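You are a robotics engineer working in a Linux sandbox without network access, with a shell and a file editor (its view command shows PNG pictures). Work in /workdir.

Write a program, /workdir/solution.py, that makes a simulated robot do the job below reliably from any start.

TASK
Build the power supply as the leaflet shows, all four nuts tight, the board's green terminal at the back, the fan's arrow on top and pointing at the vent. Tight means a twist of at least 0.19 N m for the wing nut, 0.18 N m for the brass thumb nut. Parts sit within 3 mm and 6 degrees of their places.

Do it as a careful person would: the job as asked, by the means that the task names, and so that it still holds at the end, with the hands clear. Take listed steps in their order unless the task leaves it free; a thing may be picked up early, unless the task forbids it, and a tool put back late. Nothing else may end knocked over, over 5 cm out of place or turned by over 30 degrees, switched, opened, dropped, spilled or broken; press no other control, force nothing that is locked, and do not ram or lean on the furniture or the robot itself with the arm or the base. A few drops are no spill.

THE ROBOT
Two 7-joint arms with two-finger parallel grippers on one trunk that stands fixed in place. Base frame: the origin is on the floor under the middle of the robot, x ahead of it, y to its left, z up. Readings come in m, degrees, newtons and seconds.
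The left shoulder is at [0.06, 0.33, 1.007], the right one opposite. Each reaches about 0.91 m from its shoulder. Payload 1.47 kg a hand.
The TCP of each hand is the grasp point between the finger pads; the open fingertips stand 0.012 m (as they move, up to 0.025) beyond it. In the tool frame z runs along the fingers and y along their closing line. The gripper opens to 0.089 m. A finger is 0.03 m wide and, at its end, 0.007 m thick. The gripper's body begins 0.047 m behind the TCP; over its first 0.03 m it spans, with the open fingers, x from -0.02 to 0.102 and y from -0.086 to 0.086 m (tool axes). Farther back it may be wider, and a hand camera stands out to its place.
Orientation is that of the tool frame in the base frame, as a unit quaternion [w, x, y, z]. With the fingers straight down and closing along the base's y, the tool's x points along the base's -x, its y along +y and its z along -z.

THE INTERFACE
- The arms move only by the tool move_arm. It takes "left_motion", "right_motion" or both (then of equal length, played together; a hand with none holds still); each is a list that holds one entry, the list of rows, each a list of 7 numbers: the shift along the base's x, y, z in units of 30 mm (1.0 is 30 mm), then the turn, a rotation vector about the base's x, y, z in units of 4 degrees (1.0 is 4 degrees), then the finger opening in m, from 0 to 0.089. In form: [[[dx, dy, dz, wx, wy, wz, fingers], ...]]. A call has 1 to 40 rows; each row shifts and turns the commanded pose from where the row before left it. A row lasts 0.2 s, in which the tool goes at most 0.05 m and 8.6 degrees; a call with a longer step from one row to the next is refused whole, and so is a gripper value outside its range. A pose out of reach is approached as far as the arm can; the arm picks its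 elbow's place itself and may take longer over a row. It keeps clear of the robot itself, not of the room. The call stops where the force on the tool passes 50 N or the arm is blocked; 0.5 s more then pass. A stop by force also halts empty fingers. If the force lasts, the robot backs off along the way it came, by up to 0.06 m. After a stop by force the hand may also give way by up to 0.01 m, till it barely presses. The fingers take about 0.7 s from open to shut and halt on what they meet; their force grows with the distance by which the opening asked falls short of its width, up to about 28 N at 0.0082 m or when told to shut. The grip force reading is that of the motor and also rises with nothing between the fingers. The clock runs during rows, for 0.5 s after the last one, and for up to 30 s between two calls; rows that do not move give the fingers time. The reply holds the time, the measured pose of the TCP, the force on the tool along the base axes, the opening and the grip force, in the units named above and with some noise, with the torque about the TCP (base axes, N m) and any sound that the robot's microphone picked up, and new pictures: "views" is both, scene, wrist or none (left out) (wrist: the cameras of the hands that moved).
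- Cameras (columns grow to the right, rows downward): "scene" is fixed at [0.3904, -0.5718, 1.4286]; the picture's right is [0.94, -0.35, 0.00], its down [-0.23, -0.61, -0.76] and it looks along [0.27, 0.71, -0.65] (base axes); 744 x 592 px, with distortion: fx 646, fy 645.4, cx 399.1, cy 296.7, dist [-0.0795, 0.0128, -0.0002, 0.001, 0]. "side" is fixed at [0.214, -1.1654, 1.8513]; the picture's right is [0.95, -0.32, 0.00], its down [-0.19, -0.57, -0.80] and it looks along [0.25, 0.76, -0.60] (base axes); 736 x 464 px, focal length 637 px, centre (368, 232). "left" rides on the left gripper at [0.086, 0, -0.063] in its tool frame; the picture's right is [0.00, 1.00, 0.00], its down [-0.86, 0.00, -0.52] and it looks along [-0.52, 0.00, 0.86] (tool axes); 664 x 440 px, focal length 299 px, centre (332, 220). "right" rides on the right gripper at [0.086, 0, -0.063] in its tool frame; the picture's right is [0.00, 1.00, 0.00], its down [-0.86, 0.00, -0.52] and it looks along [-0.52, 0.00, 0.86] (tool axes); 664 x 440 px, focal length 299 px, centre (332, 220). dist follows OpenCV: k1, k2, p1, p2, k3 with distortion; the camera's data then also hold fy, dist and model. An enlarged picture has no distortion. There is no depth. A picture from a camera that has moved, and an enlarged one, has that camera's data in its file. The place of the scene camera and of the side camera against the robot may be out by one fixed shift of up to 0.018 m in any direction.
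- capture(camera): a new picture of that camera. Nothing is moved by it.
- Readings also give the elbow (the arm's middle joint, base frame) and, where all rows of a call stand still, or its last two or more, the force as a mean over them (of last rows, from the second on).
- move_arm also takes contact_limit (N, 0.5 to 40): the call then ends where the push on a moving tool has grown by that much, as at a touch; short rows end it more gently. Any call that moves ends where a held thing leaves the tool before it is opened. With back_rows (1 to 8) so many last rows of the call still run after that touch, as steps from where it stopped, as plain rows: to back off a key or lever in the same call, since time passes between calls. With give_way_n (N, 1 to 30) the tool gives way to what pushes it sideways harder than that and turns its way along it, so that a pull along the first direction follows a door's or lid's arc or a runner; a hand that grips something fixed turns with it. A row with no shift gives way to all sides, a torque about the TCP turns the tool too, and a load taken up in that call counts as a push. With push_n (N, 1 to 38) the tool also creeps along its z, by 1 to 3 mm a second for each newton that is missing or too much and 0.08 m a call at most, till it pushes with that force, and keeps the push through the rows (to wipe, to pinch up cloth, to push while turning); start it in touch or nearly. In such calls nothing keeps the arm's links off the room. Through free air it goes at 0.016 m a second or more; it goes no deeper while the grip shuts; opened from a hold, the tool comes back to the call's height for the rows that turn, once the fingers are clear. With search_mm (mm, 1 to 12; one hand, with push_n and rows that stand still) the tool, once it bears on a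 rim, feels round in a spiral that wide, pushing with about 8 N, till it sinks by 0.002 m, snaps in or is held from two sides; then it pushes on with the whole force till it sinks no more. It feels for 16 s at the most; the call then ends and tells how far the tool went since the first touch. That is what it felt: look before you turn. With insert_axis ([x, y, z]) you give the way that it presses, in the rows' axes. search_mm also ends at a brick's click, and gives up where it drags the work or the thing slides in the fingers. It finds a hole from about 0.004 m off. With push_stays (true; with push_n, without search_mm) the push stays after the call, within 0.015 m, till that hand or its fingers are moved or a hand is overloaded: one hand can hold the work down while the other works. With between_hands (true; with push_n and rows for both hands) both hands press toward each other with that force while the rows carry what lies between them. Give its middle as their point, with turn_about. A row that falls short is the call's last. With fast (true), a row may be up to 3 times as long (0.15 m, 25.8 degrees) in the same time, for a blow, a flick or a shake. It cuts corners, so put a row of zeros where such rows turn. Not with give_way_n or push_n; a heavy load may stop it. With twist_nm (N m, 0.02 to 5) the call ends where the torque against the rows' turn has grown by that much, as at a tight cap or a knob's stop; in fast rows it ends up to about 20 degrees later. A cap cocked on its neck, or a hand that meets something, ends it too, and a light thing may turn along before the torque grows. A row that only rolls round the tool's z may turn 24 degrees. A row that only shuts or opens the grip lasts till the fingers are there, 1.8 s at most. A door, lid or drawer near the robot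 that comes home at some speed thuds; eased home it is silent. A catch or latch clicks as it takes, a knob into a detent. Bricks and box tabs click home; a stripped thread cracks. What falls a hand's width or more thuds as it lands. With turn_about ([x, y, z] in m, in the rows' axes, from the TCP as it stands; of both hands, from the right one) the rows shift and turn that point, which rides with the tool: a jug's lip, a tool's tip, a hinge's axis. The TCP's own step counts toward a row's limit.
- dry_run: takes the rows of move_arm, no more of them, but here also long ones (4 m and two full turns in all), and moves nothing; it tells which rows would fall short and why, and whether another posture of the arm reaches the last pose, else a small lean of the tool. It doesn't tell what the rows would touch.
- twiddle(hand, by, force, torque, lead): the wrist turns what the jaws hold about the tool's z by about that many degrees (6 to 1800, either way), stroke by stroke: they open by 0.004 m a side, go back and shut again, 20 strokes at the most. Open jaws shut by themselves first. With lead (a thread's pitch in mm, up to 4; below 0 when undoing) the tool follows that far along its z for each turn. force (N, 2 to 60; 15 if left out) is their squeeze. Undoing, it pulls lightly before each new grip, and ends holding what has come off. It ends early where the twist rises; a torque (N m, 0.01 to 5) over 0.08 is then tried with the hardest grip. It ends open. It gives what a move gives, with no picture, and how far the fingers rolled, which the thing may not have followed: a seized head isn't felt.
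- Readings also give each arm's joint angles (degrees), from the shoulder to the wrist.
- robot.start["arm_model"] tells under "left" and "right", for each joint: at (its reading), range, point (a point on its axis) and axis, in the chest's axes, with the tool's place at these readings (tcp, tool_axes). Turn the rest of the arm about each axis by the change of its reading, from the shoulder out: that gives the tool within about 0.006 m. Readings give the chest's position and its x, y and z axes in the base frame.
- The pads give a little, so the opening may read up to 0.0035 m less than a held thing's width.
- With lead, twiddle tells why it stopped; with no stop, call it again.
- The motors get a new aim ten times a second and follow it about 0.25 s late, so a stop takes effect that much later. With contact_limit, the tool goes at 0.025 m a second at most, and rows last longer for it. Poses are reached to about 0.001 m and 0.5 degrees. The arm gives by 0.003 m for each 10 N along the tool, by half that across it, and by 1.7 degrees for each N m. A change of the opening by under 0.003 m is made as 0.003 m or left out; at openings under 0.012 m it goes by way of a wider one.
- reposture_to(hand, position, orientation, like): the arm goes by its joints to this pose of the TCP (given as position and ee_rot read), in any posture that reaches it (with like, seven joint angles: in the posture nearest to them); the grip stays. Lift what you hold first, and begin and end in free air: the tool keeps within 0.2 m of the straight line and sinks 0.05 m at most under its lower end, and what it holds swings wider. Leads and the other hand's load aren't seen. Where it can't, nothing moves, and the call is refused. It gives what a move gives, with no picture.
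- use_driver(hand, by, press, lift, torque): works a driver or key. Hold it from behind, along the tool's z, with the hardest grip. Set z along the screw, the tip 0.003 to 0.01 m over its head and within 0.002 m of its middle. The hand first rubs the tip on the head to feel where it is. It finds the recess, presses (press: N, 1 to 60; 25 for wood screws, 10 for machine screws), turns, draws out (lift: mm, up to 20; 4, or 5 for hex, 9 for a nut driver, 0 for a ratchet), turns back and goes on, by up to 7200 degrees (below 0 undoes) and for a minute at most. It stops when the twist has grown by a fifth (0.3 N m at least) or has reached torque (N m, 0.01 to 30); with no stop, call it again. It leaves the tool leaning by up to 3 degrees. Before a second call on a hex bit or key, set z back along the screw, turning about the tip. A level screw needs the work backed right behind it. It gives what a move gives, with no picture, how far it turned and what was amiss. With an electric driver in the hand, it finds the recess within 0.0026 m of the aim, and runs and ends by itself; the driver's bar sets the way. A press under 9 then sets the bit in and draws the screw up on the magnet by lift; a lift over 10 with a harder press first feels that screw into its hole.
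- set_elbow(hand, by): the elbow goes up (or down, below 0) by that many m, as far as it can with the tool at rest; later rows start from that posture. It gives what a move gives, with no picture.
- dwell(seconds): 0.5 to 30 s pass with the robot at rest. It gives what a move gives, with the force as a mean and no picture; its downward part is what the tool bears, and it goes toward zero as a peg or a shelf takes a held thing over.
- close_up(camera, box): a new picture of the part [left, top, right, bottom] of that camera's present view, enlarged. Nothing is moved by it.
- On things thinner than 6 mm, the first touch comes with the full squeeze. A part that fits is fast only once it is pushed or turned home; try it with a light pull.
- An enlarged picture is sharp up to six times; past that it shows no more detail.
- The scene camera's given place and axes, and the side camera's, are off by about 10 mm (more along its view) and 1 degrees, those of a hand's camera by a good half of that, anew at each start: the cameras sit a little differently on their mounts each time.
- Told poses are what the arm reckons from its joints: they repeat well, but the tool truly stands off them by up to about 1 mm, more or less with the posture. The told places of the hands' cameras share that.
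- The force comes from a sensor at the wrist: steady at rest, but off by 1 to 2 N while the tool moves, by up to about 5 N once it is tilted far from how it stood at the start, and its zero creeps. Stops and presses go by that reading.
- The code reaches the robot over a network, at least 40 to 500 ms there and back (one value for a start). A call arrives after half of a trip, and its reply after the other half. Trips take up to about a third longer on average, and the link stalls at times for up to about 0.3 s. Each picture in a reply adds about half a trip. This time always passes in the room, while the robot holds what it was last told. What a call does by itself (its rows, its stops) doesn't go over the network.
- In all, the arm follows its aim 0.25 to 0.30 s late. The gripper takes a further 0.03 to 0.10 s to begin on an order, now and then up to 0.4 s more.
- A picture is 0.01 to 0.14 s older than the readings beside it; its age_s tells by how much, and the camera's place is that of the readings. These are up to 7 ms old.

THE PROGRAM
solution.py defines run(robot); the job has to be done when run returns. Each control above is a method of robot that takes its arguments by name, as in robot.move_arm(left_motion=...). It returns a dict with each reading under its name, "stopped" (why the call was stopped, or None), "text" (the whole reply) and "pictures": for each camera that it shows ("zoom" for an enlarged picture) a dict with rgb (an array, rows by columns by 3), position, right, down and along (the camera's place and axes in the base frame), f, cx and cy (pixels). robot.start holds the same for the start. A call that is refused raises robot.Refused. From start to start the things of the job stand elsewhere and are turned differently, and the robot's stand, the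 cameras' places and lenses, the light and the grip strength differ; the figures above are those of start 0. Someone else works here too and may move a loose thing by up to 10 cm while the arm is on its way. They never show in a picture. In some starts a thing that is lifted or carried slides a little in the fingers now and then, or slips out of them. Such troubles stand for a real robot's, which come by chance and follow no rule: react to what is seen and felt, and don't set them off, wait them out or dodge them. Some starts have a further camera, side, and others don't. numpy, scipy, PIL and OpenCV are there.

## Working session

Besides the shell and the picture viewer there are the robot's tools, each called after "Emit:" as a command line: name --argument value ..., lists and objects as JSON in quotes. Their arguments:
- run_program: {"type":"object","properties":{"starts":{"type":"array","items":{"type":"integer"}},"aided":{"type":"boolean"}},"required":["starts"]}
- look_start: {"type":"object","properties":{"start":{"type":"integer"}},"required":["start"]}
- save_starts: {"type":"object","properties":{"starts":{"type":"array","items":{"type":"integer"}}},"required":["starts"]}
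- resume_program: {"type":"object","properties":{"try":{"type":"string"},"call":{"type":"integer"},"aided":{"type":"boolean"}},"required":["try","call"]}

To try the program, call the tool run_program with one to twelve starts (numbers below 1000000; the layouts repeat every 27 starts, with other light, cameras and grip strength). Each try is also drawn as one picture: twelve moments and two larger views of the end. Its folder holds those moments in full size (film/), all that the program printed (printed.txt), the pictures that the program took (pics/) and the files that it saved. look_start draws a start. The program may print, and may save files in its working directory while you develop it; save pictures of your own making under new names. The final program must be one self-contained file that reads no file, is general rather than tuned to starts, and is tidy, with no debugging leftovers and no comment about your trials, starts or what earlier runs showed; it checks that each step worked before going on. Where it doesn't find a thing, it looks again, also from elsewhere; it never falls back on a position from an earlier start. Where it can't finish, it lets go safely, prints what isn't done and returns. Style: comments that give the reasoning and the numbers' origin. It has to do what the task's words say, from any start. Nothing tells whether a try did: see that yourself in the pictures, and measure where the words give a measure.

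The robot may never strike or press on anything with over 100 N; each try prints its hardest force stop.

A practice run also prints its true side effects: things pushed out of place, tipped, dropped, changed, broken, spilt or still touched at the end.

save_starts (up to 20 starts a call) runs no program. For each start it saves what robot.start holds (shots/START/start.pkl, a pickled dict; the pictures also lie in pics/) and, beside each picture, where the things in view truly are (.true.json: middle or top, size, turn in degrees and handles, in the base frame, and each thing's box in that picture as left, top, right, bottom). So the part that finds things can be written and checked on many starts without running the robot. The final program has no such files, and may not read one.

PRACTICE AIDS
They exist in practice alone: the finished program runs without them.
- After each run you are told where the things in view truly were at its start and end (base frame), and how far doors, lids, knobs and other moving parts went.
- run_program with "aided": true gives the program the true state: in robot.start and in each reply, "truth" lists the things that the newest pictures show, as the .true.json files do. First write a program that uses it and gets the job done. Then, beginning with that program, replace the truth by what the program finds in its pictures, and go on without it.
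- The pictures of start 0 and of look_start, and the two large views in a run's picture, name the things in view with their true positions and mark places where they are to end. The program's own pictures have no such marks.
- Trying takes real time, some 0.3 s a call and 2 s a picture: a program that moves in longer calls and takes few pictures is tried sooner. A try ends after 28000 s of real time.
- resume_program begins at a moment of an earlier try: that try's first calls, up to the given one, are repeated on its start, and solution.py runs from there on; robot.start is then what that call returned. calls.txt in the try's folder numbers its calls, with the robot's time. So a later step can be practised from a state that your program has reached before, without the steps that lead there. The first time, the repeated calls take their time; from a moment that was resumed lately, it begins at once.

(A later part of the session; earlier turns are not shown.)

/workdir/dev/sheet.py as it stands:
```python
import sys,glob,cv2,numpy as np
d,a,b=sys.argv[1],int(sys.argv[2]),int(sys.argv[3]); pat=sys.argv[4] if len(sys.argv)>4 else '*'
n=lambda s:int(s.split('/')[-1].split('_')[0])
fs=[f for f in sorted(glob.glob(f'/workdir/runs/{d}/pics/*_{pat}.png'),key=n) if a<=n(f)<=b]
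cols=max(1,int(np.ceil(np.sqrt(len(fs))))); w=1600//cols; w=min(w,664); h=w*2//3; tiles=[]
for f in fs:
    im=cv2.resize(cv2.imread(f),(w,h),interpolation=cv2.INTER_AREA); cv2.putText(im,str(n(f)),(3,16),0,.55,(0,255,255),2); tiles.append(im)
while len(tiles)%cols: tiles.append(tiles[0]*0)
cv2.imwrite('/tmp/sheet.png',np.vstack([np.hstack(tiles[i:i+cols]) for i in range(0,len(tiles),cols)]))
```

Emit:
run_program --starts '[1041,1042,1043,1044,1045,1046,1047,1048,1049,1050,1051,1052]' --aided false

```text
start 1041: the program ran to its end; ended at 1746 s after 897 calls; force stops 0; side effects: none; picture: runs/027_start1041/film.png
truly, at the start (base frame, m): rubber pad middle [0.471, 0.464, 0.764], turned -75.0 degrees; ring transformer middle [0.649, 0.497, 0.768], turned 68.0 degrees; steel clamp disc middle [0.558, 0.487, 0.764], turned -75.0 degrees; rubber pad middle [0.445, 0.56, 0.764], turned -75.0 degrees; ring transformer middle [0.617, 0.628, 0.768], turned 47.0 degrees; steel clamp disc middle [0.532, 0.583, 0.764], turned -75.0 degrees; nylon spacer middle [0.783, -0.049, 0.759], turned 19.0 degrees; nylon spacer middle [0.755, 0.033, 0.759], turned 31.0 degrees; nylon spacer middle [0.645, -0.008, 0.759], turned -175.0 degrees; nylon spacer middle [0.516, -0.009, 0.747], turned 41.0 degrees; rectifier board middle [0.722, 0.086, 0.78], turned -75.0 degrees; cooling fan middle [0.704, 0.001, 0.782], turned -47.0 degrees; wing nut middle [0.422, 0.355, 0.749], turned 81.0 degrees; wing nut middle [0.483, 0.31, 0.759], turned 159.0 degrees; brass thumb nut middle [0.468, 0.164, 0.751], turned -10.0 degrees; brass thumb nut middle [0.503, 0.123, 0.759], turned 80.0 degrees
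truly, at the end (base frame, m): rubber pad middle [0.626, 0.386, 0.761], turned -99.0 degrees; ring transformer middle [0.627, 0.386, 0.779], turned 15.0 degrees; steel clamp disc middle [0.626, 0.386, 0.796], turned -93.0 degrees; rubber pad middle [0.646, 0.31, 0.761], turned 172.0 degrees; ring transformer middle [0.646, 0.311, 0.779], turned -27.0 degrees; steel clamp disc middle [0.646, 0.311, 0.796], turned -91.0 degrees; nylon spacer middle [0.629, 0.197, 0.767], turned -14.0 degrees; nylon spacer middle [0.717, 0.22, 0.767], turned -49.0 degrees; rectifier board middle [0.667, 0.234, 0.79], turned -75.0 degrees; cooling fan middle [0.685, 0.166, 0.79], turned -75.0 degrees; wing nut middle [0.646, 0.311, 0.806], turned -167.0 degrees; wing nut middle [0.626, 0.386, 0.806], turned -6.0 degrees; brass thumb nut middle [0.616, 0.247, 0.783], turned -27.0 degrees; brass thumb nut middle [0.718, 0.22, 0.783], turned 83.0 degrees; green job board middle [0.609, 0.278, 0.752], turned -75.0 degrees; supply chassis middle [0.652, 0.289, 0.788], turned -75.0 degrees
A thumb nut is tightened to 0.27 N m.
A thumb nut is tightened to 0.28 N m.
A wing nut is tightened to 0.33 N m.
A wing nut is tightened to 0.33 N m.
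The power supply is built.

start 1042: the program ran to its end; ended at 1993 s after 1148 calls; force stops 0; side effects: none; picture: runs/027_start1042/film.png
truly, at the start (base frame, m): rubber pad middle [0.476, 0.367, 0.764], turned -83.0 degrees; ring transformer middle [0.696, 0.411, 0.768], turned -23.0 degrees; steel clamp disc middle [0.565, 0.379, 0.764], turned -83.0 degrees; rubber pad middle [0.463, 0.466, 0.764], turned -83.0 degrees; ring transformer middle [0.667, 0.569, 0.768], turned -106.0 degrees; steel clamp disc middle [0.552, 0.478, 0.764], turned -83.0 degrees; nylon spacer middle [0.674, -0.144, 0.759], turned -66.0 degrees; nylon spacer middle [0.589, -0.187, 0.759], turned 155.0 degrees; nylon spacer middle [0.789, -0.082, 0.746], turned -72.0 degrees; nylon spacer middle [0.645, -0.16, 0.759], turned -22.0 degrees; rectifier board middle [0.676, -0.04, 0.78], turned -83.0 degrees; cooling fan middle [0.735, -0.16, 0.782], turned 74.0 degrees; wing nut middle [0.412, 0.251, 0.75], turned -158.0 degrees; wing nut middle [0.445, 0.218, 0.759], turned -178.0 degrees; brass thumb nut middle [0.442, 0.106, 0.759], turned -89.0 degrees; brass thumb nut middle [0.486, 0.026, 0.759], turned -7.0 degrees
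truly, at the end (base frame, m): rubber pad middle [0.62, 0.269, 0.761], turned -169.0 degrees; ring transformer middle [0.62, 0.269, 0.779], turned -70.0 degrees; steel clamp disc middle [0.62, 0.27, 0.796], turned -110.0 degrees; rubber pad middle [0.63, 0.192, 0.761], turned -128.0 degrees; ring transformer middle [0.63, 0.193, 0.779], turned -177.0 degrees; steel clamp disc middle [0.63, 0.192, 0.796], turned -113.0 degrees; nylon spacer middle [0.689, 0.093, 0.767], turned -2.0 degrees; nylon spacer middle [0.597, 0.081, 0.767], turned 120.0 degrees; nylon spacer middle [0.591, 0.133, 0.767], turned -151.0 degrees; nylon spacer middle [0.683, 0.145, 0.767], turned -22.0 degrees; rectifier board middle [0.64, 0.113, 0.79], turned -83.0 degrees; cooling fan middle [0.649, 0.044, 0.79], turned -83.0 degrees; wing nut middle [0.63, 0.192, 0.806], turned 168.0 degrees; wing nut middle [0.62, 0.27, 0.806], turned 19.0 degrees; brass thumb nut middle [0.591, 0.133, 0.783], turned -49.0 degrees; brass thumb nut middle [0.689, 0.093, 0.783], turned 28.0 degrees
A setback: the spacer slipped out of the fingers.
A thumb nut is tightened to 0.29 N m.
A setback: the fingers missed the thumb nut.
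A setback: the thumb nut is not where it was.
A thumb nut is tightened to 0.29 N m.
A setback: the left arm was stopped: stopped in row 19 (left hand): the held thing left the tool; the commanded pose is now the measured one.
A setback: the rubber pad slipped out of the fingers.
A wing nut is tightened to 0.31 N m.
A setback: the fingers missed the wing nut.
A setback: the wing nut slipped out of the fingers.
A wing nut is tightened to 0.31 N m.
The power supply is built.

start 1043: the program ran to its end; ended at 1756 s after 976 calls; force stops 0; side effects: none; picture: runs/027_start1043/film.png
truly, at the start (base frame, m): rubber pad middle [0.531, 0.319, 0.764], turned -82.0 degrees; ring transformer middle [0.608, 0.505, 0.768], turned 96.0 degrees; steel clamp disc middle [0.62, 0.333, 0.764], turned -82.0 degrees; rubber pad middle [0.517, 0.418, 0.764], turned -82.0 degrees; ring transformer middle [0.709, 0.352, 0.768], turned -31.0 degrees; steel clamp disc middle [0.606, 0.432, 0.764], turned -82.0 degrees; nylon spacer middle [0.498, 0.017, 0.747], turned -91.0 degrees; nylon spacer middle [0.513, -0.122, 0.747], turned -75.0 degrees; nylon spacer middle [0.645, -0.201, 0.759], turned 52.0 degrees; nylon spacer middle [0.65, -0.105, 0.759], turned 124.0 degrees; rectifier board middle [0.737, -0.085, 0.78], turned -82.0 degrees; cooling fan middle [0.804, -0.226, 0.782], turned 93.0 degrees; wing nut middle [0.494, 0.262, 0.759], turned -19.0 degrees; wing nut middle [0.546, 0.173, 0.759], turned 105.0 degrees; brass thumb nut middle [0.531, 0.063, 0.759], turned 8.0 degrees; brass thumb nut middle [0.5, -0.037, 0.752], turned -80.0 degrees
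truly, at the end (base frame, m): rubber pad middle [0.677, 0.226, 0.761], turned -160.0 degrees; ring transformer middle [0.687, 0.149, 0.779], turned 17.0 degrees; steel clamp disc middle [0.677, 0.226, 0.796], turned -73.0 degrees; rubber pad middle [0.687, 0.148, 0.761], turned -124.0 degrees; ring transformer middle [0.676, 0.226, 0.779], turned -103.0 degrees; steel clamp disc middle [0.688, 0.149, 0.796], turned -143.0 degrees; nylon spacer middle [0.657, 0.038, 0.767], turned -154.0 degrees; nylon spacer middle [0.74, 0.102, 0.767], turned -153.0 degrees; nylon spacer middle [0.748, 0.05, 0.767], turned 83.0 degrees; nylon spacer middle [0.649, 0.089, 0.767], turned -153.0 degrees; rectifier board middle [0.698, 0.07, 0.79], turned -83.0 degrees; cooling fan middle [0.709, 0.0, 0.79], turned -82.0 degrees; wing nut middle [0.687, 0.149, 0.806], turned 151.0 degrees; wing nut middle [0.676, 0.226, 0.806], turned 162.0 degrees; brass thumb nut middle [0.748, 0.05, 0.783], turned 28.0 degrees; brass thumb nut middle [0.649, 0.089, 0.783], turned -91.0 degrees
A thumb nut is tightened to 0.25 N m.
A thumb nut is tightened to 0.26 N m.
A wing nut is tightened to 0.34 N m.
A wing nut is tightened to 0.33 N m.
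The power supply is built.

start 1044: the program ran to its end; ended at 1784 s after 972 calls; force stops 0; side effects: none; picture: runs/027_start1044/film.png
truly, at the start (base frame, m): rubber pad middle [0.61, 0.152, 0.764], turned -92.0 degrees; ring transformer middle [0.706, 0.35, 0.764], turned 130.0 degrees; steel clamp disc middle [0.7, 0.148, 0.764], turned -92.0 degrees; rubber pad middle [0.615, 0.252, 0.764], turned -92.0 degrees; ring transformer middle [0.85, 0.224, 0.768], turned -148.0 degrees; steel clamp disc middle [0.705, 0.248, 0.764], turned -92.0 degrees; nylon spacer middle [0.539, 0.004, 0.759], turned 129.0 degrees; nylon spacer middle [0.6, -0.395, 0.759], turned -45.0 degrees; nylon spacer middle [0.615, -0.324, 0.759], turned -39.0 degrees; nylon spacer middle [0.544, -0.139, 0.759], turned 135.0 degrees; rectifier board middle [0.737, -0.284, 0.78], turned -92.0 degrees; cooling fan middle [0.711, -0.455, 0.782], turned -171.0 degrees; wing nut middle [0.595, 0.092, 0.759], turned 141.0 degrees; wing nut middle [0.594, -0.008, 0.761], turned -2.0 degrees; brass thumb nut middle [0.55, -0.087, 0.759], turned 50.0 degrees; brass thumb nut middle [0.538, -0.21, 0.759], turned -108.0 degrees
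truly, at the end (base frame, m): rubber pad middle [0.735, 0.031, 0.761], turned -124.0 degrees; ring transformer middle [0.731, -0.047, 0.779], turned -16.0 degrees; steel clamp disc middle [0.735, 0.031, 0.796], turned -58.0 degrees; rubber pad middle [0.731, -0.046, 0.761], turned -90.0 degrees; ring transformer middle [0.735, 0.031, 0.779], turned 134.0 degrees; steel clamp disc middle [0.731, -0.047, 0.796], turned -69.0 degrees; nylon spacer middle [0.774, -0.102, 0.767], turned 107.0 degrees; nylon spacer middle [0.68, -0.151, 0.767], turned -105.0 degrees; nylon spacer middle [0.682, -0.098, 0.767], turned 44.0 degrees; nylon spacer middle [0.772, -0.155, 0.767], turned 87.0 degrees; rectifier board middle [0.728, -0.127, 0.79], turned -93.0 degrees; cooling fan middle [0.724, -0.197, 0.79], turned -93.0 degrees; wing nut middle [0.731, -0.047, 0.806], turned -173.0 degrees; wing nut middle [0.734, 0.031, 0.806], turned -21.0 degrees; brass thumb nut middle [0.772, -0.155, 0.783], turned 45.0 degrees; brass thumb nut middle [0.683, -0.099, 0.783], turned -72.0 degrees
A setback: the spacer is not where it was.
A thumb nut is tightened to 0.26 N m.
A thumb nut is tightened to 0.29 N m.
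A setback: the fingers missed the steel disc.
A wing nut is tightened to 0.31 N m.
A wing nut is tightened to 0.35 N m.
The power supply is built.

start 1045: the program ran to its end; ended at 1888 s after 1010 calls; force stops 0; side effects: none; picture: runs/027_start1045/film.png
truly, at the start (base frame, m): rubber pad middle [0.539, 0.278, 0.764], turned -85.0 degrees; ring transformer middle [0.735, 0.31, 0.768], turned 21.0 degrees; steel clamp disc middle [0.628, 0.286, 0.764], turned -85.0 degrees; rubber pad middle [0.529, 0.377, 0.764], turned -85.0 degrees; ring transformer middle [0.717, 0.442, 0.768], turned 104.0 degrees; steel clamp disc middle [0.619, 0.386, 0.764], turned -85.0 degrees; nylon spacer middle [0.617, -0.259, 0.759], turned 20.0 degrees; nylon spacer middle [0.478, -0.212, 0.747], turned 159.0 degrees; nylon spacer middle [0.638, -0.095, 0.759], turned 106.0 degrees; nylon spacer middle [0.7, -0.298, 0.759], turned 4.0 degrees; rectifier board middle [0.724, -0.136, 0.78], turned -85.0 degrees; cooling fan middle [0.757, -0.236, 0.782], turned 6.0 degrees; wing nut middle [0.577, 0.179, 0.759], turned -81.0 degrees; wing nut middle [0.491, 0.112, 0.759], turned 33.0 degrees; brass thumb nut middle [0.477, 0.032, 0.752], turned -89.0 degrees; brass thumb nut middle [0.567, -0.072, 0.759], turned 92.0 degrees
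truly, at the end (base frame, m): rubber pad middle [0.678, 0.177, 0.761], turned -154.0 degrees; ring transformer middle [0.678, 0.176, 0.779], turned -25.0 degrees; steel clamp disc middle [0.679, 0.177, 0.796], turned -90.0 degrees; rubber pad middle [0.686, 0.099, 0.761], turned 174.0 degrees; ring transformer middle [0.686, 0.098, 0.779], turned 84.0 degrees; steel clamp disc middle [0.686, 0.099, 0.796], turned -107.0 degrees; nylon spacer middle [0.645, 0.041, 0.767], turned 113.0 degrees; nylon spacer middle [0.737, 0.049, 0.767], turned 144.0 degrees; nylon spacer middle [0.741, -0.003, 0.767], turned 4.0 degrees; nylon spacer middle [0.649, -0.011, 0.767], turned 105.0 degrees; rectifier board middle [0.693, 0.019, 0.79], turned -85.0 degrees; cooling fan middle [0.7, -0.05, 0.79], turned -85.0 degrees; wing nut middle [0.678, 0.176, 0.806], turned 165.0 degrees; wing nut middle [0.686, 0.099, 0.806], turned -176.0 degrees; brass thumb nut middle [0.645, 0.041, 0.783], turned -127.0 degrees; brass thumb nut middle [0.741, -0.002, 0.783], turned 171.0 degrees
A setback: the spacer slipped out of the fingers.
A thumb nut is tightened to 0.30 N m.
A thumb nut is tightened to 0.28 N m.
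A wing nut is tightened to 0.30 N m.
A wing nut is tightened to 0.31 N m.
A setback: the fan slipped out of the fingers.
The power supply is built.

start 1046: the program ran to its end; ended at 2241 s after 1190 calls; force stops 0; side effects: ps wing0 on the floor; picture: runs/027_start1046/film.png
truly, at the start (base frame, m): rubber pad middle [0.533, 0.059, 0.764], turned -102.0 degrees; ring transformer middle [0.756, 0.085, 0.768], turned 25.0 degrees; steel clamp disc middle [0.621, 0.04, 0.764], turned -102.0 degrees; rubber pad middle [0.554, 0.157, 0.764], turned -102.0 degrees; ring transformer middle [0.721, 0.225, 0.764], turned -64.0 degrees; steel clamp disc middle [0.642, 0.138, 0.764], turned -102.0 degrees; nylon spacer middle [0.45, -0.124, 0.759], turned -174.0 degrees; nylon spacer middle [0.5, -0.464, 0.759], turned -64.0 degrees; nylon spacer middle [0.372, -0.549, 0.746], turned -15.0 degrees; nylon spacer middle [0.576, -0.459, 0.759], turned 36.0 degrees; rectifier board middle [0.585, -0.392, 0.78], turned -102.0 degrees; cooling fan middle [0.587, -0.53, 0.782], turned -75.0 degrees; wing nut middle [0.435, -0.032, 0.749], turned 25.0 degrees; wing nut middle [0.463, -0.087, 0.759], turned 145.0 degrees; brass thumb nut middle [0.393, -0.209, 0.751], turned 76.0 degrees; brass thumb nut middle [0.393, -0.317, 0.759], turned 179.0 degrees
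truly, at the end (base frame, m): rubber pad middle [0.635, -0.081, 0.761], turned -77.0 degrees; ring transformer middle [0.636, -0.081, 0.779], turned 79.0 degrees; steel clamp disc middle [0.636, -0.08, 0.796], turned -129.0 degrees; rubber pad middle [0.62, -0.158, 0.761], turned -109.0 degrees; ring transformer middle [0.62, -0.157, 0.779], turned 149.0 degrees; steel clamp disc middle [0.62, -0.157, 0.796], turned -129.0 degrees; nylon spacer middle [0.642, -0.271, 0.767], turned -141.0 degrees; nylon spacer middle [0.654, -0.219, 0.767], turned 33.0 degrees; nylon spacer middle [0.552, -0.25, 0.767], turned -41.0 degrees; nylon spacer middle [0.564, -0.2, 0.767], turned 92.0 degrees; rectifier board middle [0.604, -0.235, 0.79], turned -102.0 degrees; cooling fan middle [0.587, -0.53, 0.782], turned -75.0 degrees; wing nut middle [-0.196, 1.293, 0.007], turned 139.0 degrees; wing nut middle [0.636, -0.081, 0.806], turned 43.0 degrees; brass thumb nut middle [0.642, -0.27, 0.783], turned 51.0 degrees; brass thumb nut middle [0.563, -0.2, 0.783], turned -142.0 degrees
A thumb nut is tightened to 0.29 N m.
A thumb nut is tightened to 0.27 N m.
A setback: the transformer slipped out of the fingers.
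A wing nut is tightened to 0.31 N m.
A setback: the fingers missed the wing nut.
A setback: the fingers missed the wing nut.
A setback: the wing nut is not where it was.
Giving up: no wing nut could be brought to its place.
Not done: wing nut, fan.

start 1047: the program ran to its end; ended at 2864 s after 1751 calls; force stops 0; side effects: none; picture: runs/027_start1047/film.png
truly, at the start (base frame, m): rubber pad middle [0.483, 0.338, 0.764], turned -76.0 degrees; ring transformer middle [0.626, 0.582, 0.764], turned -60.0 degrees; steel clamp disc middle [0.57, 0.36, 0.764], turned -76.0 degrees; rubber pad middle [0.459, 0.435, 0.764], turned -76.0 degrees; ring transformer middle [0.661, 0.416, 0.768], turned 103.0 degrees; steel clamp disc middle [0.546, 0.457, 0.764], turned -76.0 degrees; nylon spacer middle [0.52, -0.244, 0.747], turned 98.0 degrees; nylon spacer middle [0.554, -0.113, 0.759], turned 159.0 degrees; nylon spacer middle [0.829, -0.034, 0.747], turned -6.0 degrees; nylon spacer middle [0.632, -0.038, 0.759], turned -41.0 degrees; rectifier board middle [0.726, -0.045, 0.78], turned -76.0 degrees; cooling fan middle [0.83, -0.085, 0.782], turned 105.0 degrees; wing nut middle [0.47, 0.265, 0.759], turned 13.0 degrees; wing nut middle [0.45, 0.208, 0.759], turned -82.0 degrees; brass thumb nut middle [0.535, 0.083, 0.759], turned -76.0 degrees; brass thumb nut middle [0.591, -0.027, 0.759], turned -79.0 degrees
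truly, at the end (base frame, m): rubber pad middle [0.637, 0.257, 0.761], turned -148.0 degrees; ring transformer middle [0.655, 0.181, 0.779], turned 163.0 degrees; steel clamp disc middle [0.637, 0.255, 0.796], turned -70.0 degrees; rubber pad middle [0.655, 0.18, 0.761], turned -175.0 degrees; ring transformer middle [0.636, 0.256, 0.779], turned 43.0 degrees; steel clamp disc middle [0.656, 0.181, 0.796], turned -144.0 degrees; nylon spacer middle [0.637, 0.067, 0.767], turned -177.0 degrees; nylon spacer middle [0.714, 0.14, 0.767], turned -79.0 degrees; nylon spacer middle [0.727, 0.09, 0.767], turned -147.0 degrees; rectifier board middle [0.676, 0.104, 0.79], turned -76.0 degrees; cooling fan middle [0.615, -0.182, 0.782], turned 136.0 degrees; wing nut middle [0.636, 0.256, 0.806], turned 156.0 degrees; wing nut middle [0.656, 0.181, 0.806], turned -170.0 degrees; brass thumb nut middle [0.727, 0.089, 0.783], turned -39.0 degrees; brass thumb nut middle [0.625, 0.117, 0.783], turned -81.0 degrees
A setback: the thumb nut is not where it was.
A thumb nut is tightened to 0.29 N m.
A thumb nut is tightened to 0.30 N m.
A wing nut is tightened to 0.34 N m.
A wing nut is tightened to 0.34 N m.
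Giving up: no fan could be brought to its place.
Not done: fan.

start 1048: the program ran to its end; ended at 1684 s after 948 calls; force stops 1, the hardest at 50 N; side effects: none; picture: runs/027_start1048/film.png
truly, at the start (base frame, m): rubber pad middle [0.506, 0.346, 0.764], turned -75.0 degrees; ring transformer middle [0.691, 0.419, 0.768], turned 49.0 degrees; steel clamp disc middle [0.593, 0.369, 0.764], turned -75.0 degrees; rubber pad middle [0.481, 0.443, 0.764], turned -75.0 degrees; ring transformer middle [0.688, 0.552, 0.768], turned -6.0 degrees; steel clamp disc middle [0.568, 0.465, 0.764], turned -75.0 degrees; nylon spacer middle [0.593, -0.124, 0.759], turned 0.0 degrees; nylon spacer middle [0.598, -0.23, 0.759], turned -170.0 degrees; nylon spacer middle [0.759, -0.194, 0.759], turned -170.0 degrees; nylon spacer middle [0.692, -0.219, 0.759], turned 171.0 degrees; rectifier board middle [0.754, -0.034, 0.78], turned -75.0 degrees; cooling fan middle [0.825, -0.138, 0.782], turned 10.0 degrees; wing nut middle [0.492, 0.264, 0.759], turned -2.0 degrees; wing nut middle [0.551, 0.207, 0.759], turned 16.0 degrees; brass thumb nut middle [0.528, 0.049, 0.759], turned 168.0 degrees; brass thumb nut middle [0.552, 0.008, 0.759], turned -74.0 degrees
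truly, at the end (base frame, m): rubber pad middle [0.661, 0.269, 0.761], turned -81.0 degrees; ring transformer middle [0.661, 0.269, 0.779], turned -2.0 degrees; steel clamp disc middle [0.66, 0.269, 0.796], turned -114.0 degrees; rubber pad middle [0.679, 0.193, 0.761], turned 179.0 degrees; ring transformer middle [0.68, 0.194, 0.779], turned -65.0 degrees; steel clamp disc middle [0.68, 0.194, 0.796], turned -117.0 degrees; nylon spacer middle [0.751, 0.102, 0.767], turned -26.0 degrees; nylon spacer middle [0.661, 0.079, 0.767], turned 165.0 degrees; nylon spacer middle [0.738, 0.153, 0.767], turned -98.0 degrees; nylon spacer middle [0.648, 0.13, 0.767], turned -172.0 degrees; rectifier board middle [0.7, 0.117, 0.79], turned -76.0 degrees; cooling fan middle [0.717, 0.048, 0.79], turned -75.0 degrees; wing nut middle [0.68, 0.193, 0.806], turned 175.0 degrees; wing nut middle [0.66, 0.269, 0.806], turned -1.0 degrees; brass thumb nut middle [0.649, 0.129, 0.783], turned 177.0 degrees; brass thumb nut middle [0.751, 0.102, 0.783], turned -33.0 degrees
A setback: the spacer is not where it was.
A thumb nut is tightened to 0.28 N m.
A thumb nut is tightened to 0.30 N m.
A wing nut is tightened to 0.32 N m.
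A wing nut is tightened to 0.32 N m.
The power supply is built.

start 1049: the program ran to its end; ended at 1869 s after 899 calls; force stops 0; side effects: none; picture: runs/027_start1049/film.png
truly, at the start (base frame, m): rubber pad middle [0.548, 0.156, 0.764], turned -102.0 degrees; ring transformer middle [0.688, 0.327, 0.765], turned -10.0 degrees; steel clamp disc middle [0.636, 0.138, 0.764], turned -102.0 degrees; rubber pad middle [0.568, 0.254, 0.764], turned -102.0 degrees; ring transformer middle [0.821, 0.231, 0.765], turned -61.0 degrees; steel clamp disc middle [0.656, 0.236, 0.764], turned -102.0 degrees; nylon spacer middle [0.639, -0.475, 0.759], turned -92.0 degrees; nylon spacer middle [0.55, -0.397, 0.759], turned -87.0 degrees; nylon spacer middle [0.408, -0.316, 0.759], turned 148.0 degrees; nylon spacer middle [0.65, -0.384, 0.759], turned -115.0 degrees; rectifier board middle [0.603, -0.294, 0.78], turned -102.0 degrees; cooling fan middle [0.729, -0.366, 0.75], turned 145.0 degrees; wing nut middle [0.489, 0.072, 0.759], turned -1.0 degrees; wing nut middle [0.484, 0.01, 0.759], turned 170.0 degrees; brass thumb nut middle [0.506, -0.141, 0.759], turned 25.0 degrees; brass thumb nut middle [0.439, -0.144, 0.759], turned -175.0 degrees
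truly, at the end (base frame, m): rubber pad middle [0.651, 0.017, 0.761], turned -148.0 degrees; ring transformer middle [0.636, -0.059, 0.779], turned -136.0 degrees; steel clamp disc middle [0.652, 0.018, 0.796], turned -67.0 degrees; rubber pad middle [0.635, -0.06, 0.761], turned 173.0 degrees; ring transformer middle [0.65, 0.017, 0.779], turned -137.0 degrees; steel clamp disc middle [0.636, -0.059, 0.796], turned -166.0 degrees; nylon spacer middle [0.569, -0.153, 0.767], turned 5.0 degrees; nylon spacer middle [0.669, -0.121, 0.767], turned -128.0 degrees; nylon spacer middle [0.659, -0.172, 0.767], turned -118.0 degrees; nylon spacer middle [0.579, -0.102, 0.767], turned -79.0 degrees; rectifier board middle [0.619, -0.137, 0.79], turned -102.0 degrees; cooling fan middle [0.605, -0.206, 0.79], turned -102.0 degrees; wing nut middle [0.635, -0.059, 0.806], turned 25.0 degrees; wing nut middle [0.651, 0.017, 0.806], turned 15.0 degrees; brass thumb nut middle [0.659, -0.173, 0.783], turned 34.0 degrees; brass thumb nut middle [0.579, -0.103, 0.783], turned -159.0 degrees
A thumb nut is tightened to 0.27 N m.
A thumb nut is tightened to 0.30 N m.
A wing nut is tightened to 0.32 N m.
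A wing nut is tightened to 0.33 N m.
The power supply is built.

start 1050: the program ran to its end; ended at 1668 s after 921 calls; force stops 0; side effects: none; picture: runs/027_start1050/film.png
truly, at the start (base frame, m): rubber pad middle [0.632, 0.224, 0.764], turned -96.0 degrees; ring transformer middle [0.621, 0.409, 0.768], turned 139.0 degrees; steel clamp disc middle [0.722, 0.214, 0.764], turned -96.0 degrees; rubber pad middle [0.643, 0.323, 0.764], turned -96.0 degrees; ring transformer middle [0.875, 0.328, 0.768], turned -127.0 degrees; steel clamp disc middle [0.733, 0.314, 0.764], turned -96.0 degrees; nylon spacer middle [0.752, -0.417, 0.747], turned -132.0 degrees; nylon spacer middle [0.588, -0.069, 0.759], turned 142.0 degrees; nylon spacer middle [0.529, 0.006, 0.747], turned 9.0 degrees; nylon spacer middle [0.549, -0.363, 0.759], turned 89.0 degrees; rectifier board middle [0.73, -0.219, 0.78], turned -96.0 degrees; cooling fan middle [0.712, -0.345, 0.782], turned 98.0 degrees; wing nut middle [0.611, 0.121, 0.761], turned -6.0 degrees; wing nut middle [0.548, 0.069, 0.759], turned -76.0 degrees; brass thumb nut middle [0.614, -0.126, 0.759], turned 150.0 degrees; brass thumb nut middle [0.521, -0.174, 0.759], turned -82.0 degrees
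truly, at the end (base frame, m): rubber pad middle [0.749, 0.096, 0.761], turned -137.0 degrees; ring transformer middle [0.74, 0.018, 0.779], turned 109.0 degrees; steel clamp disc middle [0.75, 0.096, 0.796], turned -99.0 degrees; rubber pad middle [0.74, 0.018, 0.761], turned 163.0 degrees; ring transformer middle [0.749, 0.095, 0.779], turned 159.0 degrees; steel clamp disc middle [0.741, 0.018, 0.796], turned -174.0 degrees; nylon spacer middle [0.682, -0.082, 0.767], turned 24.0 degrees; nylon spacer middle [0.774, -0.092, 0.767], turned 133.0 degrees; nylon spacer middle [0.688, -0.031, 0.767], turned 3.0 degrees; nylon spacer middle [0.779, -0.041, 0.767], turned 80.0 degrees; rectifier board middle [0.73, -0.061, 0.79], turned -97.0 degrees; cooling fan middle [0.723, -0.131, 0.79], turned -97.0 degrees; wing nut middle [0.749, 0.096, 0.806], turned -4.0 degrees; wing nut middle [0.74, 0.018, 0.806], turned 156.0 degrees; brass thumb nut middle [0.774, -0.092, 0.783], turned 166.0 degrees; brass thumb nut middle [0.688, -0.03, 0.783], turned -90.0 degrees
A thumb nut is tightened to 0.31 N m.
A thumb nut is tightened to 0.27 N m.
A wing nut is tightened to 0.31 N m.
A wing nut is tightened to 0.35 N m.
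The power supply is built.

start 1051: the program ran to its end; ended at 1701 s after 958 calls; force stops 1, the hardest at 50 N; side effects: none; picture: runs/027_start1051/film.png
truly, at the start (base frame, m): rubber pad middle [0.584, 0.153, 0.764], turned -98.0 degrees; ring transformer middle [0.775, 0.112, 0.768], turned 117.0 degrees; steel clamp disc middle [0.674, 0.14, 0.764], turned -98.0 degrees; rubber pad middle [0.598, 0.252, 0.764], turned -98.0 degrees; ring transformer middle [0.824, 0.207, 0.768], turned 105.0 degrees; steel clamp disc middle [0.688, 0.239, 0.764], turned -98.0 degrees; nylon spacer middle [0.501, -0.089, 0.759], turned 175.0 degrees; nylon spacer middle [0.554, -0.145, 0.759], turned 29.0 degrees; nylon spacer middle [0.595, -0.483, 0.747], turned 37.0 degrees; nylon spacer middle [0.471, -0.361, 0.759], turned 16.0 degrees; rectifier board middle [0.668, -0.293, 0.78], turned -98.0 degrees; cooling fan middle [0.688, -0.377, 0.782], turned 44.0 degrees; wing nut middle [0.516, 0.051, 0.759], turned 84.0 degrees; wing nut middle [0.5, -0.009, 0.758], turned 55.0 degrees; brass thumb nut middle [0.507, -0.133, 0.759], turned -146.0 degrees; brass thumb nut middle [0.493, -0.185, 0.759], turned -112.0 degrees
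truly, at the end (base frame, m): rubber pad middle [0.698, 0.021, 0.761], turned -149.0 degrees; ring transformer middle [0.696, 0.021, 0.779], turned 75.0 degrees; steel clamp disc middle [0.697, 0.02, 0.796], turned -102.0 degrees; rubber pad middle [0.687, -0.056, 0.761], turned -134.0 degrees; ring transformer middle [0.686, -0.058, 0.779], turned 43.0 degrees; steel clamp disc middle [0.687, -0.056, 0.796], turned -125.0 degrees; nylon spacer middle [0.717, -0.168, 0.767], turned 80.0 degrees; nylon spacer middle [0.633, -0.103, 0.767], turned 106.0 degrees; nylon spacer middle [0.626, -0.155, 0.767], turned -139.0 degrees; nylon spacer middle [0.724, -0.117, 0.767], turned 41.0 degrees; rectifier board middle [0.675, -0.136, 0.79], turned -98.0 degrees; cooling fan middle [0.665, -0.205, 0.79], turned -98.0 degrees; wing nut middle [0.686, -0.057, 0.806], turned 29.0 degrees; wing nut middle [0.697, 0.021, 0.806], turned 156.0 degrees; brass thumb nut middle [0.716, -0.168, 0.783], turned 170.0 degrees; brass thumb nut middle [0.633, -0.103, 0.783], turned -71.0 degrees
A thumb nut is tightened to 0.28 N m.
A thumb nut is tightened to 0.29 N m.
A setback: the left arm fell short.
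A wing nut is tightened to 0.34 N m.
A wing nut is tightened to 0.32 N m.
The power supply is built.

start 1052: the program ran to its end; ended at 1768 s after 974 calls; force stops 0; side effects: none; picture: runs/027_start1052/film.png
truly, at the start (base frame, m): rubber pad middle [0.582, 0.19, 0.764], turned -103.0 degrees; ring transformer middle [0.79, 0.341, 0.766], turned -170.0 degrees; steel clamp disc middle [0.669, 0.17, 0.764], turned -103.0 degrees; rubber pad middle [0.603, 0.288, 0.764], turned -103.0 degrees; ring transformer middle [0.815, 0.169, 0.768], turned 170.0 degrees; steel clamp disc middle [0.691, 0.268, 0.764], turned -103.0 degrees; nylon spacer middle [0.576, -0.356, 0.759], turned 141.0 degrees; nylon spacer middle [0.5, -0.124, 0.759], turned 95.0 degrees; nylon spacer middle [0.44, -0.132, 0.759], turned 8.0 degrees; nylon spacer middle [0.659, -0.39, 0.759], turned 153.0 degrees; rectifier board middle [0.629, -0.261, 0.78], turned -103.0 degrees; cooling fan middle [0.72, -0.361, 0.779], turned 99.0 degrees; wing nut middle [0.487, 0.135, 0.751], turned -58.0 degrees; wing nut middle [0.521, 0.055, 0.759], turned -79.0 degrees; brass thumb nut middle [0.464, -0.021, 0.759], turned -177.0 degrees; brass thumb nut middle [0.435, -0.188, 0.759], turned 99.0 degrees
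truly, at the end (base frame, m): rubber pad middle [0.683, 0.049, 0.761], turned -161.0 degrees; ring transformer middle [0.665, -0.028, 0.779], turned 71.0 degrees; steel clamp disc middle [0.684, 0.048, 0.796], turned -128.0 degrees; rubber pad middle [0.665, -0.028, 0.761], turned -65.0 degrees; ring transformer middle [0.683, 0.048, 0.779], turned 110.0 degrees; steel clamp disc middle [0.665, -0.028, 0.796], turned -127.0 degrees; nylon spacer middle [0.609, -0.069, 0.767], turned 174.0 degrees; nylon spacer middle [0.686, -0.141, 0.767], turned 157.0 degrees; nylon spacer middle [0.698, -0.091, 0.767], turned 33.0 degrees; nylon spacer middle [0.596, -0.12, 0.767], turned -163.0 degrees; rectifier board middle [0.647, -0.105, 0.79], turned -103.0 degrees; cooling fan middle [0.631, -0.173, 0.79], turned -103.0 degrees; wing nut middle [0.665, -0.027, 0.806], turned 40.0 degrees; wing nut middle [0.683, 0.048, 0.806], turned 166.0 degrees; brass thumb nut middle [0.686, -0.141, 0.783], turned 173.0 degrees; brass thumb nut middle [0.608, -0.07, 0.783], turned 137.0 degrees
A thumb nut is tightened to 0.25 N m.
A thumb nut is tightened to 0.27 N m.
A wing nut is tightened to 0.32 N m.
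A setback: the fingers missed the wing nut.
A wing nut is tightened to 0.33 N m.
A setback: the fan slipped out of the fingers.
The power supply is built.
```

```bash
cd /workdir && ls runs/027_start1047/pics/*.png | sed 's/.*\///; s/.png//' | sort -n | awk -F_ '$1>850' | sed 's/_zoom//' | tr '\n' ' ' | cut -c1-900; echo; sed -n 1,62p src/f_bench.py | sed -n '36,62p'; python dev/sheet.py 027_start1047 925 1130
```

```text
853 861 873 879 890 891_left 907 909_left 910 969_left 970 976 984 985_right 996 1001_right 1002 1004_right 1005 1007_right 1008 1012 1020 1021_right 1032 1036_right 1037 1039_right 1040 1042_right 1043 1047 1057 1058_right 1069 1073_right 1074 1076_right 1077 1079_right 1080 1084 1092 1093_right 1102 1106_right 1107 1109_right 1110 1112_right 1113 1117 1129 1130_right 1141 1145_right 1146 1148_right 1149 1151_right 1152 1156 1164 1165_right 1177 1181_right 1182 1184_right 1185 1187_right 1188 1192 1203 1204_right 1213 1217_right 1218 1220_right 1221 1223_right 1224 1228 1237 1238_right 1250 1254_right 1255 1257_right 1258 1260_right 1261 1265 1275 1276_right 1285 1289_right 1290 1292_right 1293 1295_right 1296 1300 1309 1310_right 1320 1324_right 1325 1327_right 1328 1330_right 1331 1335 1343 1344_right 1353 1357_right 1358 1360_right 1361 1363_right 1364 1368 1376 1377_right 1388 1392_



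def standing(shape, attitude, point):
    """The pose with this attitude that has the shape's middle over the point and its lowest corner level with it."""
    pose = attitude @ frame(-shape.middle)
    return frame(point - Z * placed(pose, shape.points)[:, 2].min()) @ pose


def read_arrow(fan):
    """Turns the fan's pose to suit the white arrow and label in its views. Returns whether no doubt is left."""
    arrow = box(range(-7, 8), range(-8, 9), (60,))
    arrow = arrow[abs(arrow[:, 1]) < np.where(arrow[:, 0] < 0.8, 3.2, 1.17 * (8 - arrow[:, 0]))]
    marks = [(arrow, box((-5, 5), (-18, -13, 13, 18), (60,)), Z),
             (box((10,), range(-6, 7, 2), range(24, 37, 2)), box((10,), (-24, 24), (6, 54)), X)]
    poses = [fan.pose @ roll @ frame(turn=yaw * Z) for roll in FAN_ROLLS for yaw in (0, 180)]
    votes = np.zeros(len(poses))
    for (i, pose), view, (white, black, normal) in itertools.product(enumerate(poses), fan.views, marks):
        if angle_between(pose[:3, :3] @ normal, view.camera[:3, 3] - placed(pose, white[0])) < 75:
            light, dark = (view.colours(spots, fan.shape, pose).mean(-1) for spots in (white, black))
            if len(dark):
                # A mark is some three times as bright as the plastic beside it, whatever the light.
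                votes[i] += np.clip(2 * np.log(light / np.median(dark)) - 1.1, -0.5, 0.5).sum()
    fan.prior = fan.pose = poses[votes.argmax()]
    fan.votes = votes  #DEV
    fan.certain = np.diff(np.sort(votes))[-1] > 12
    return fan.certain
```

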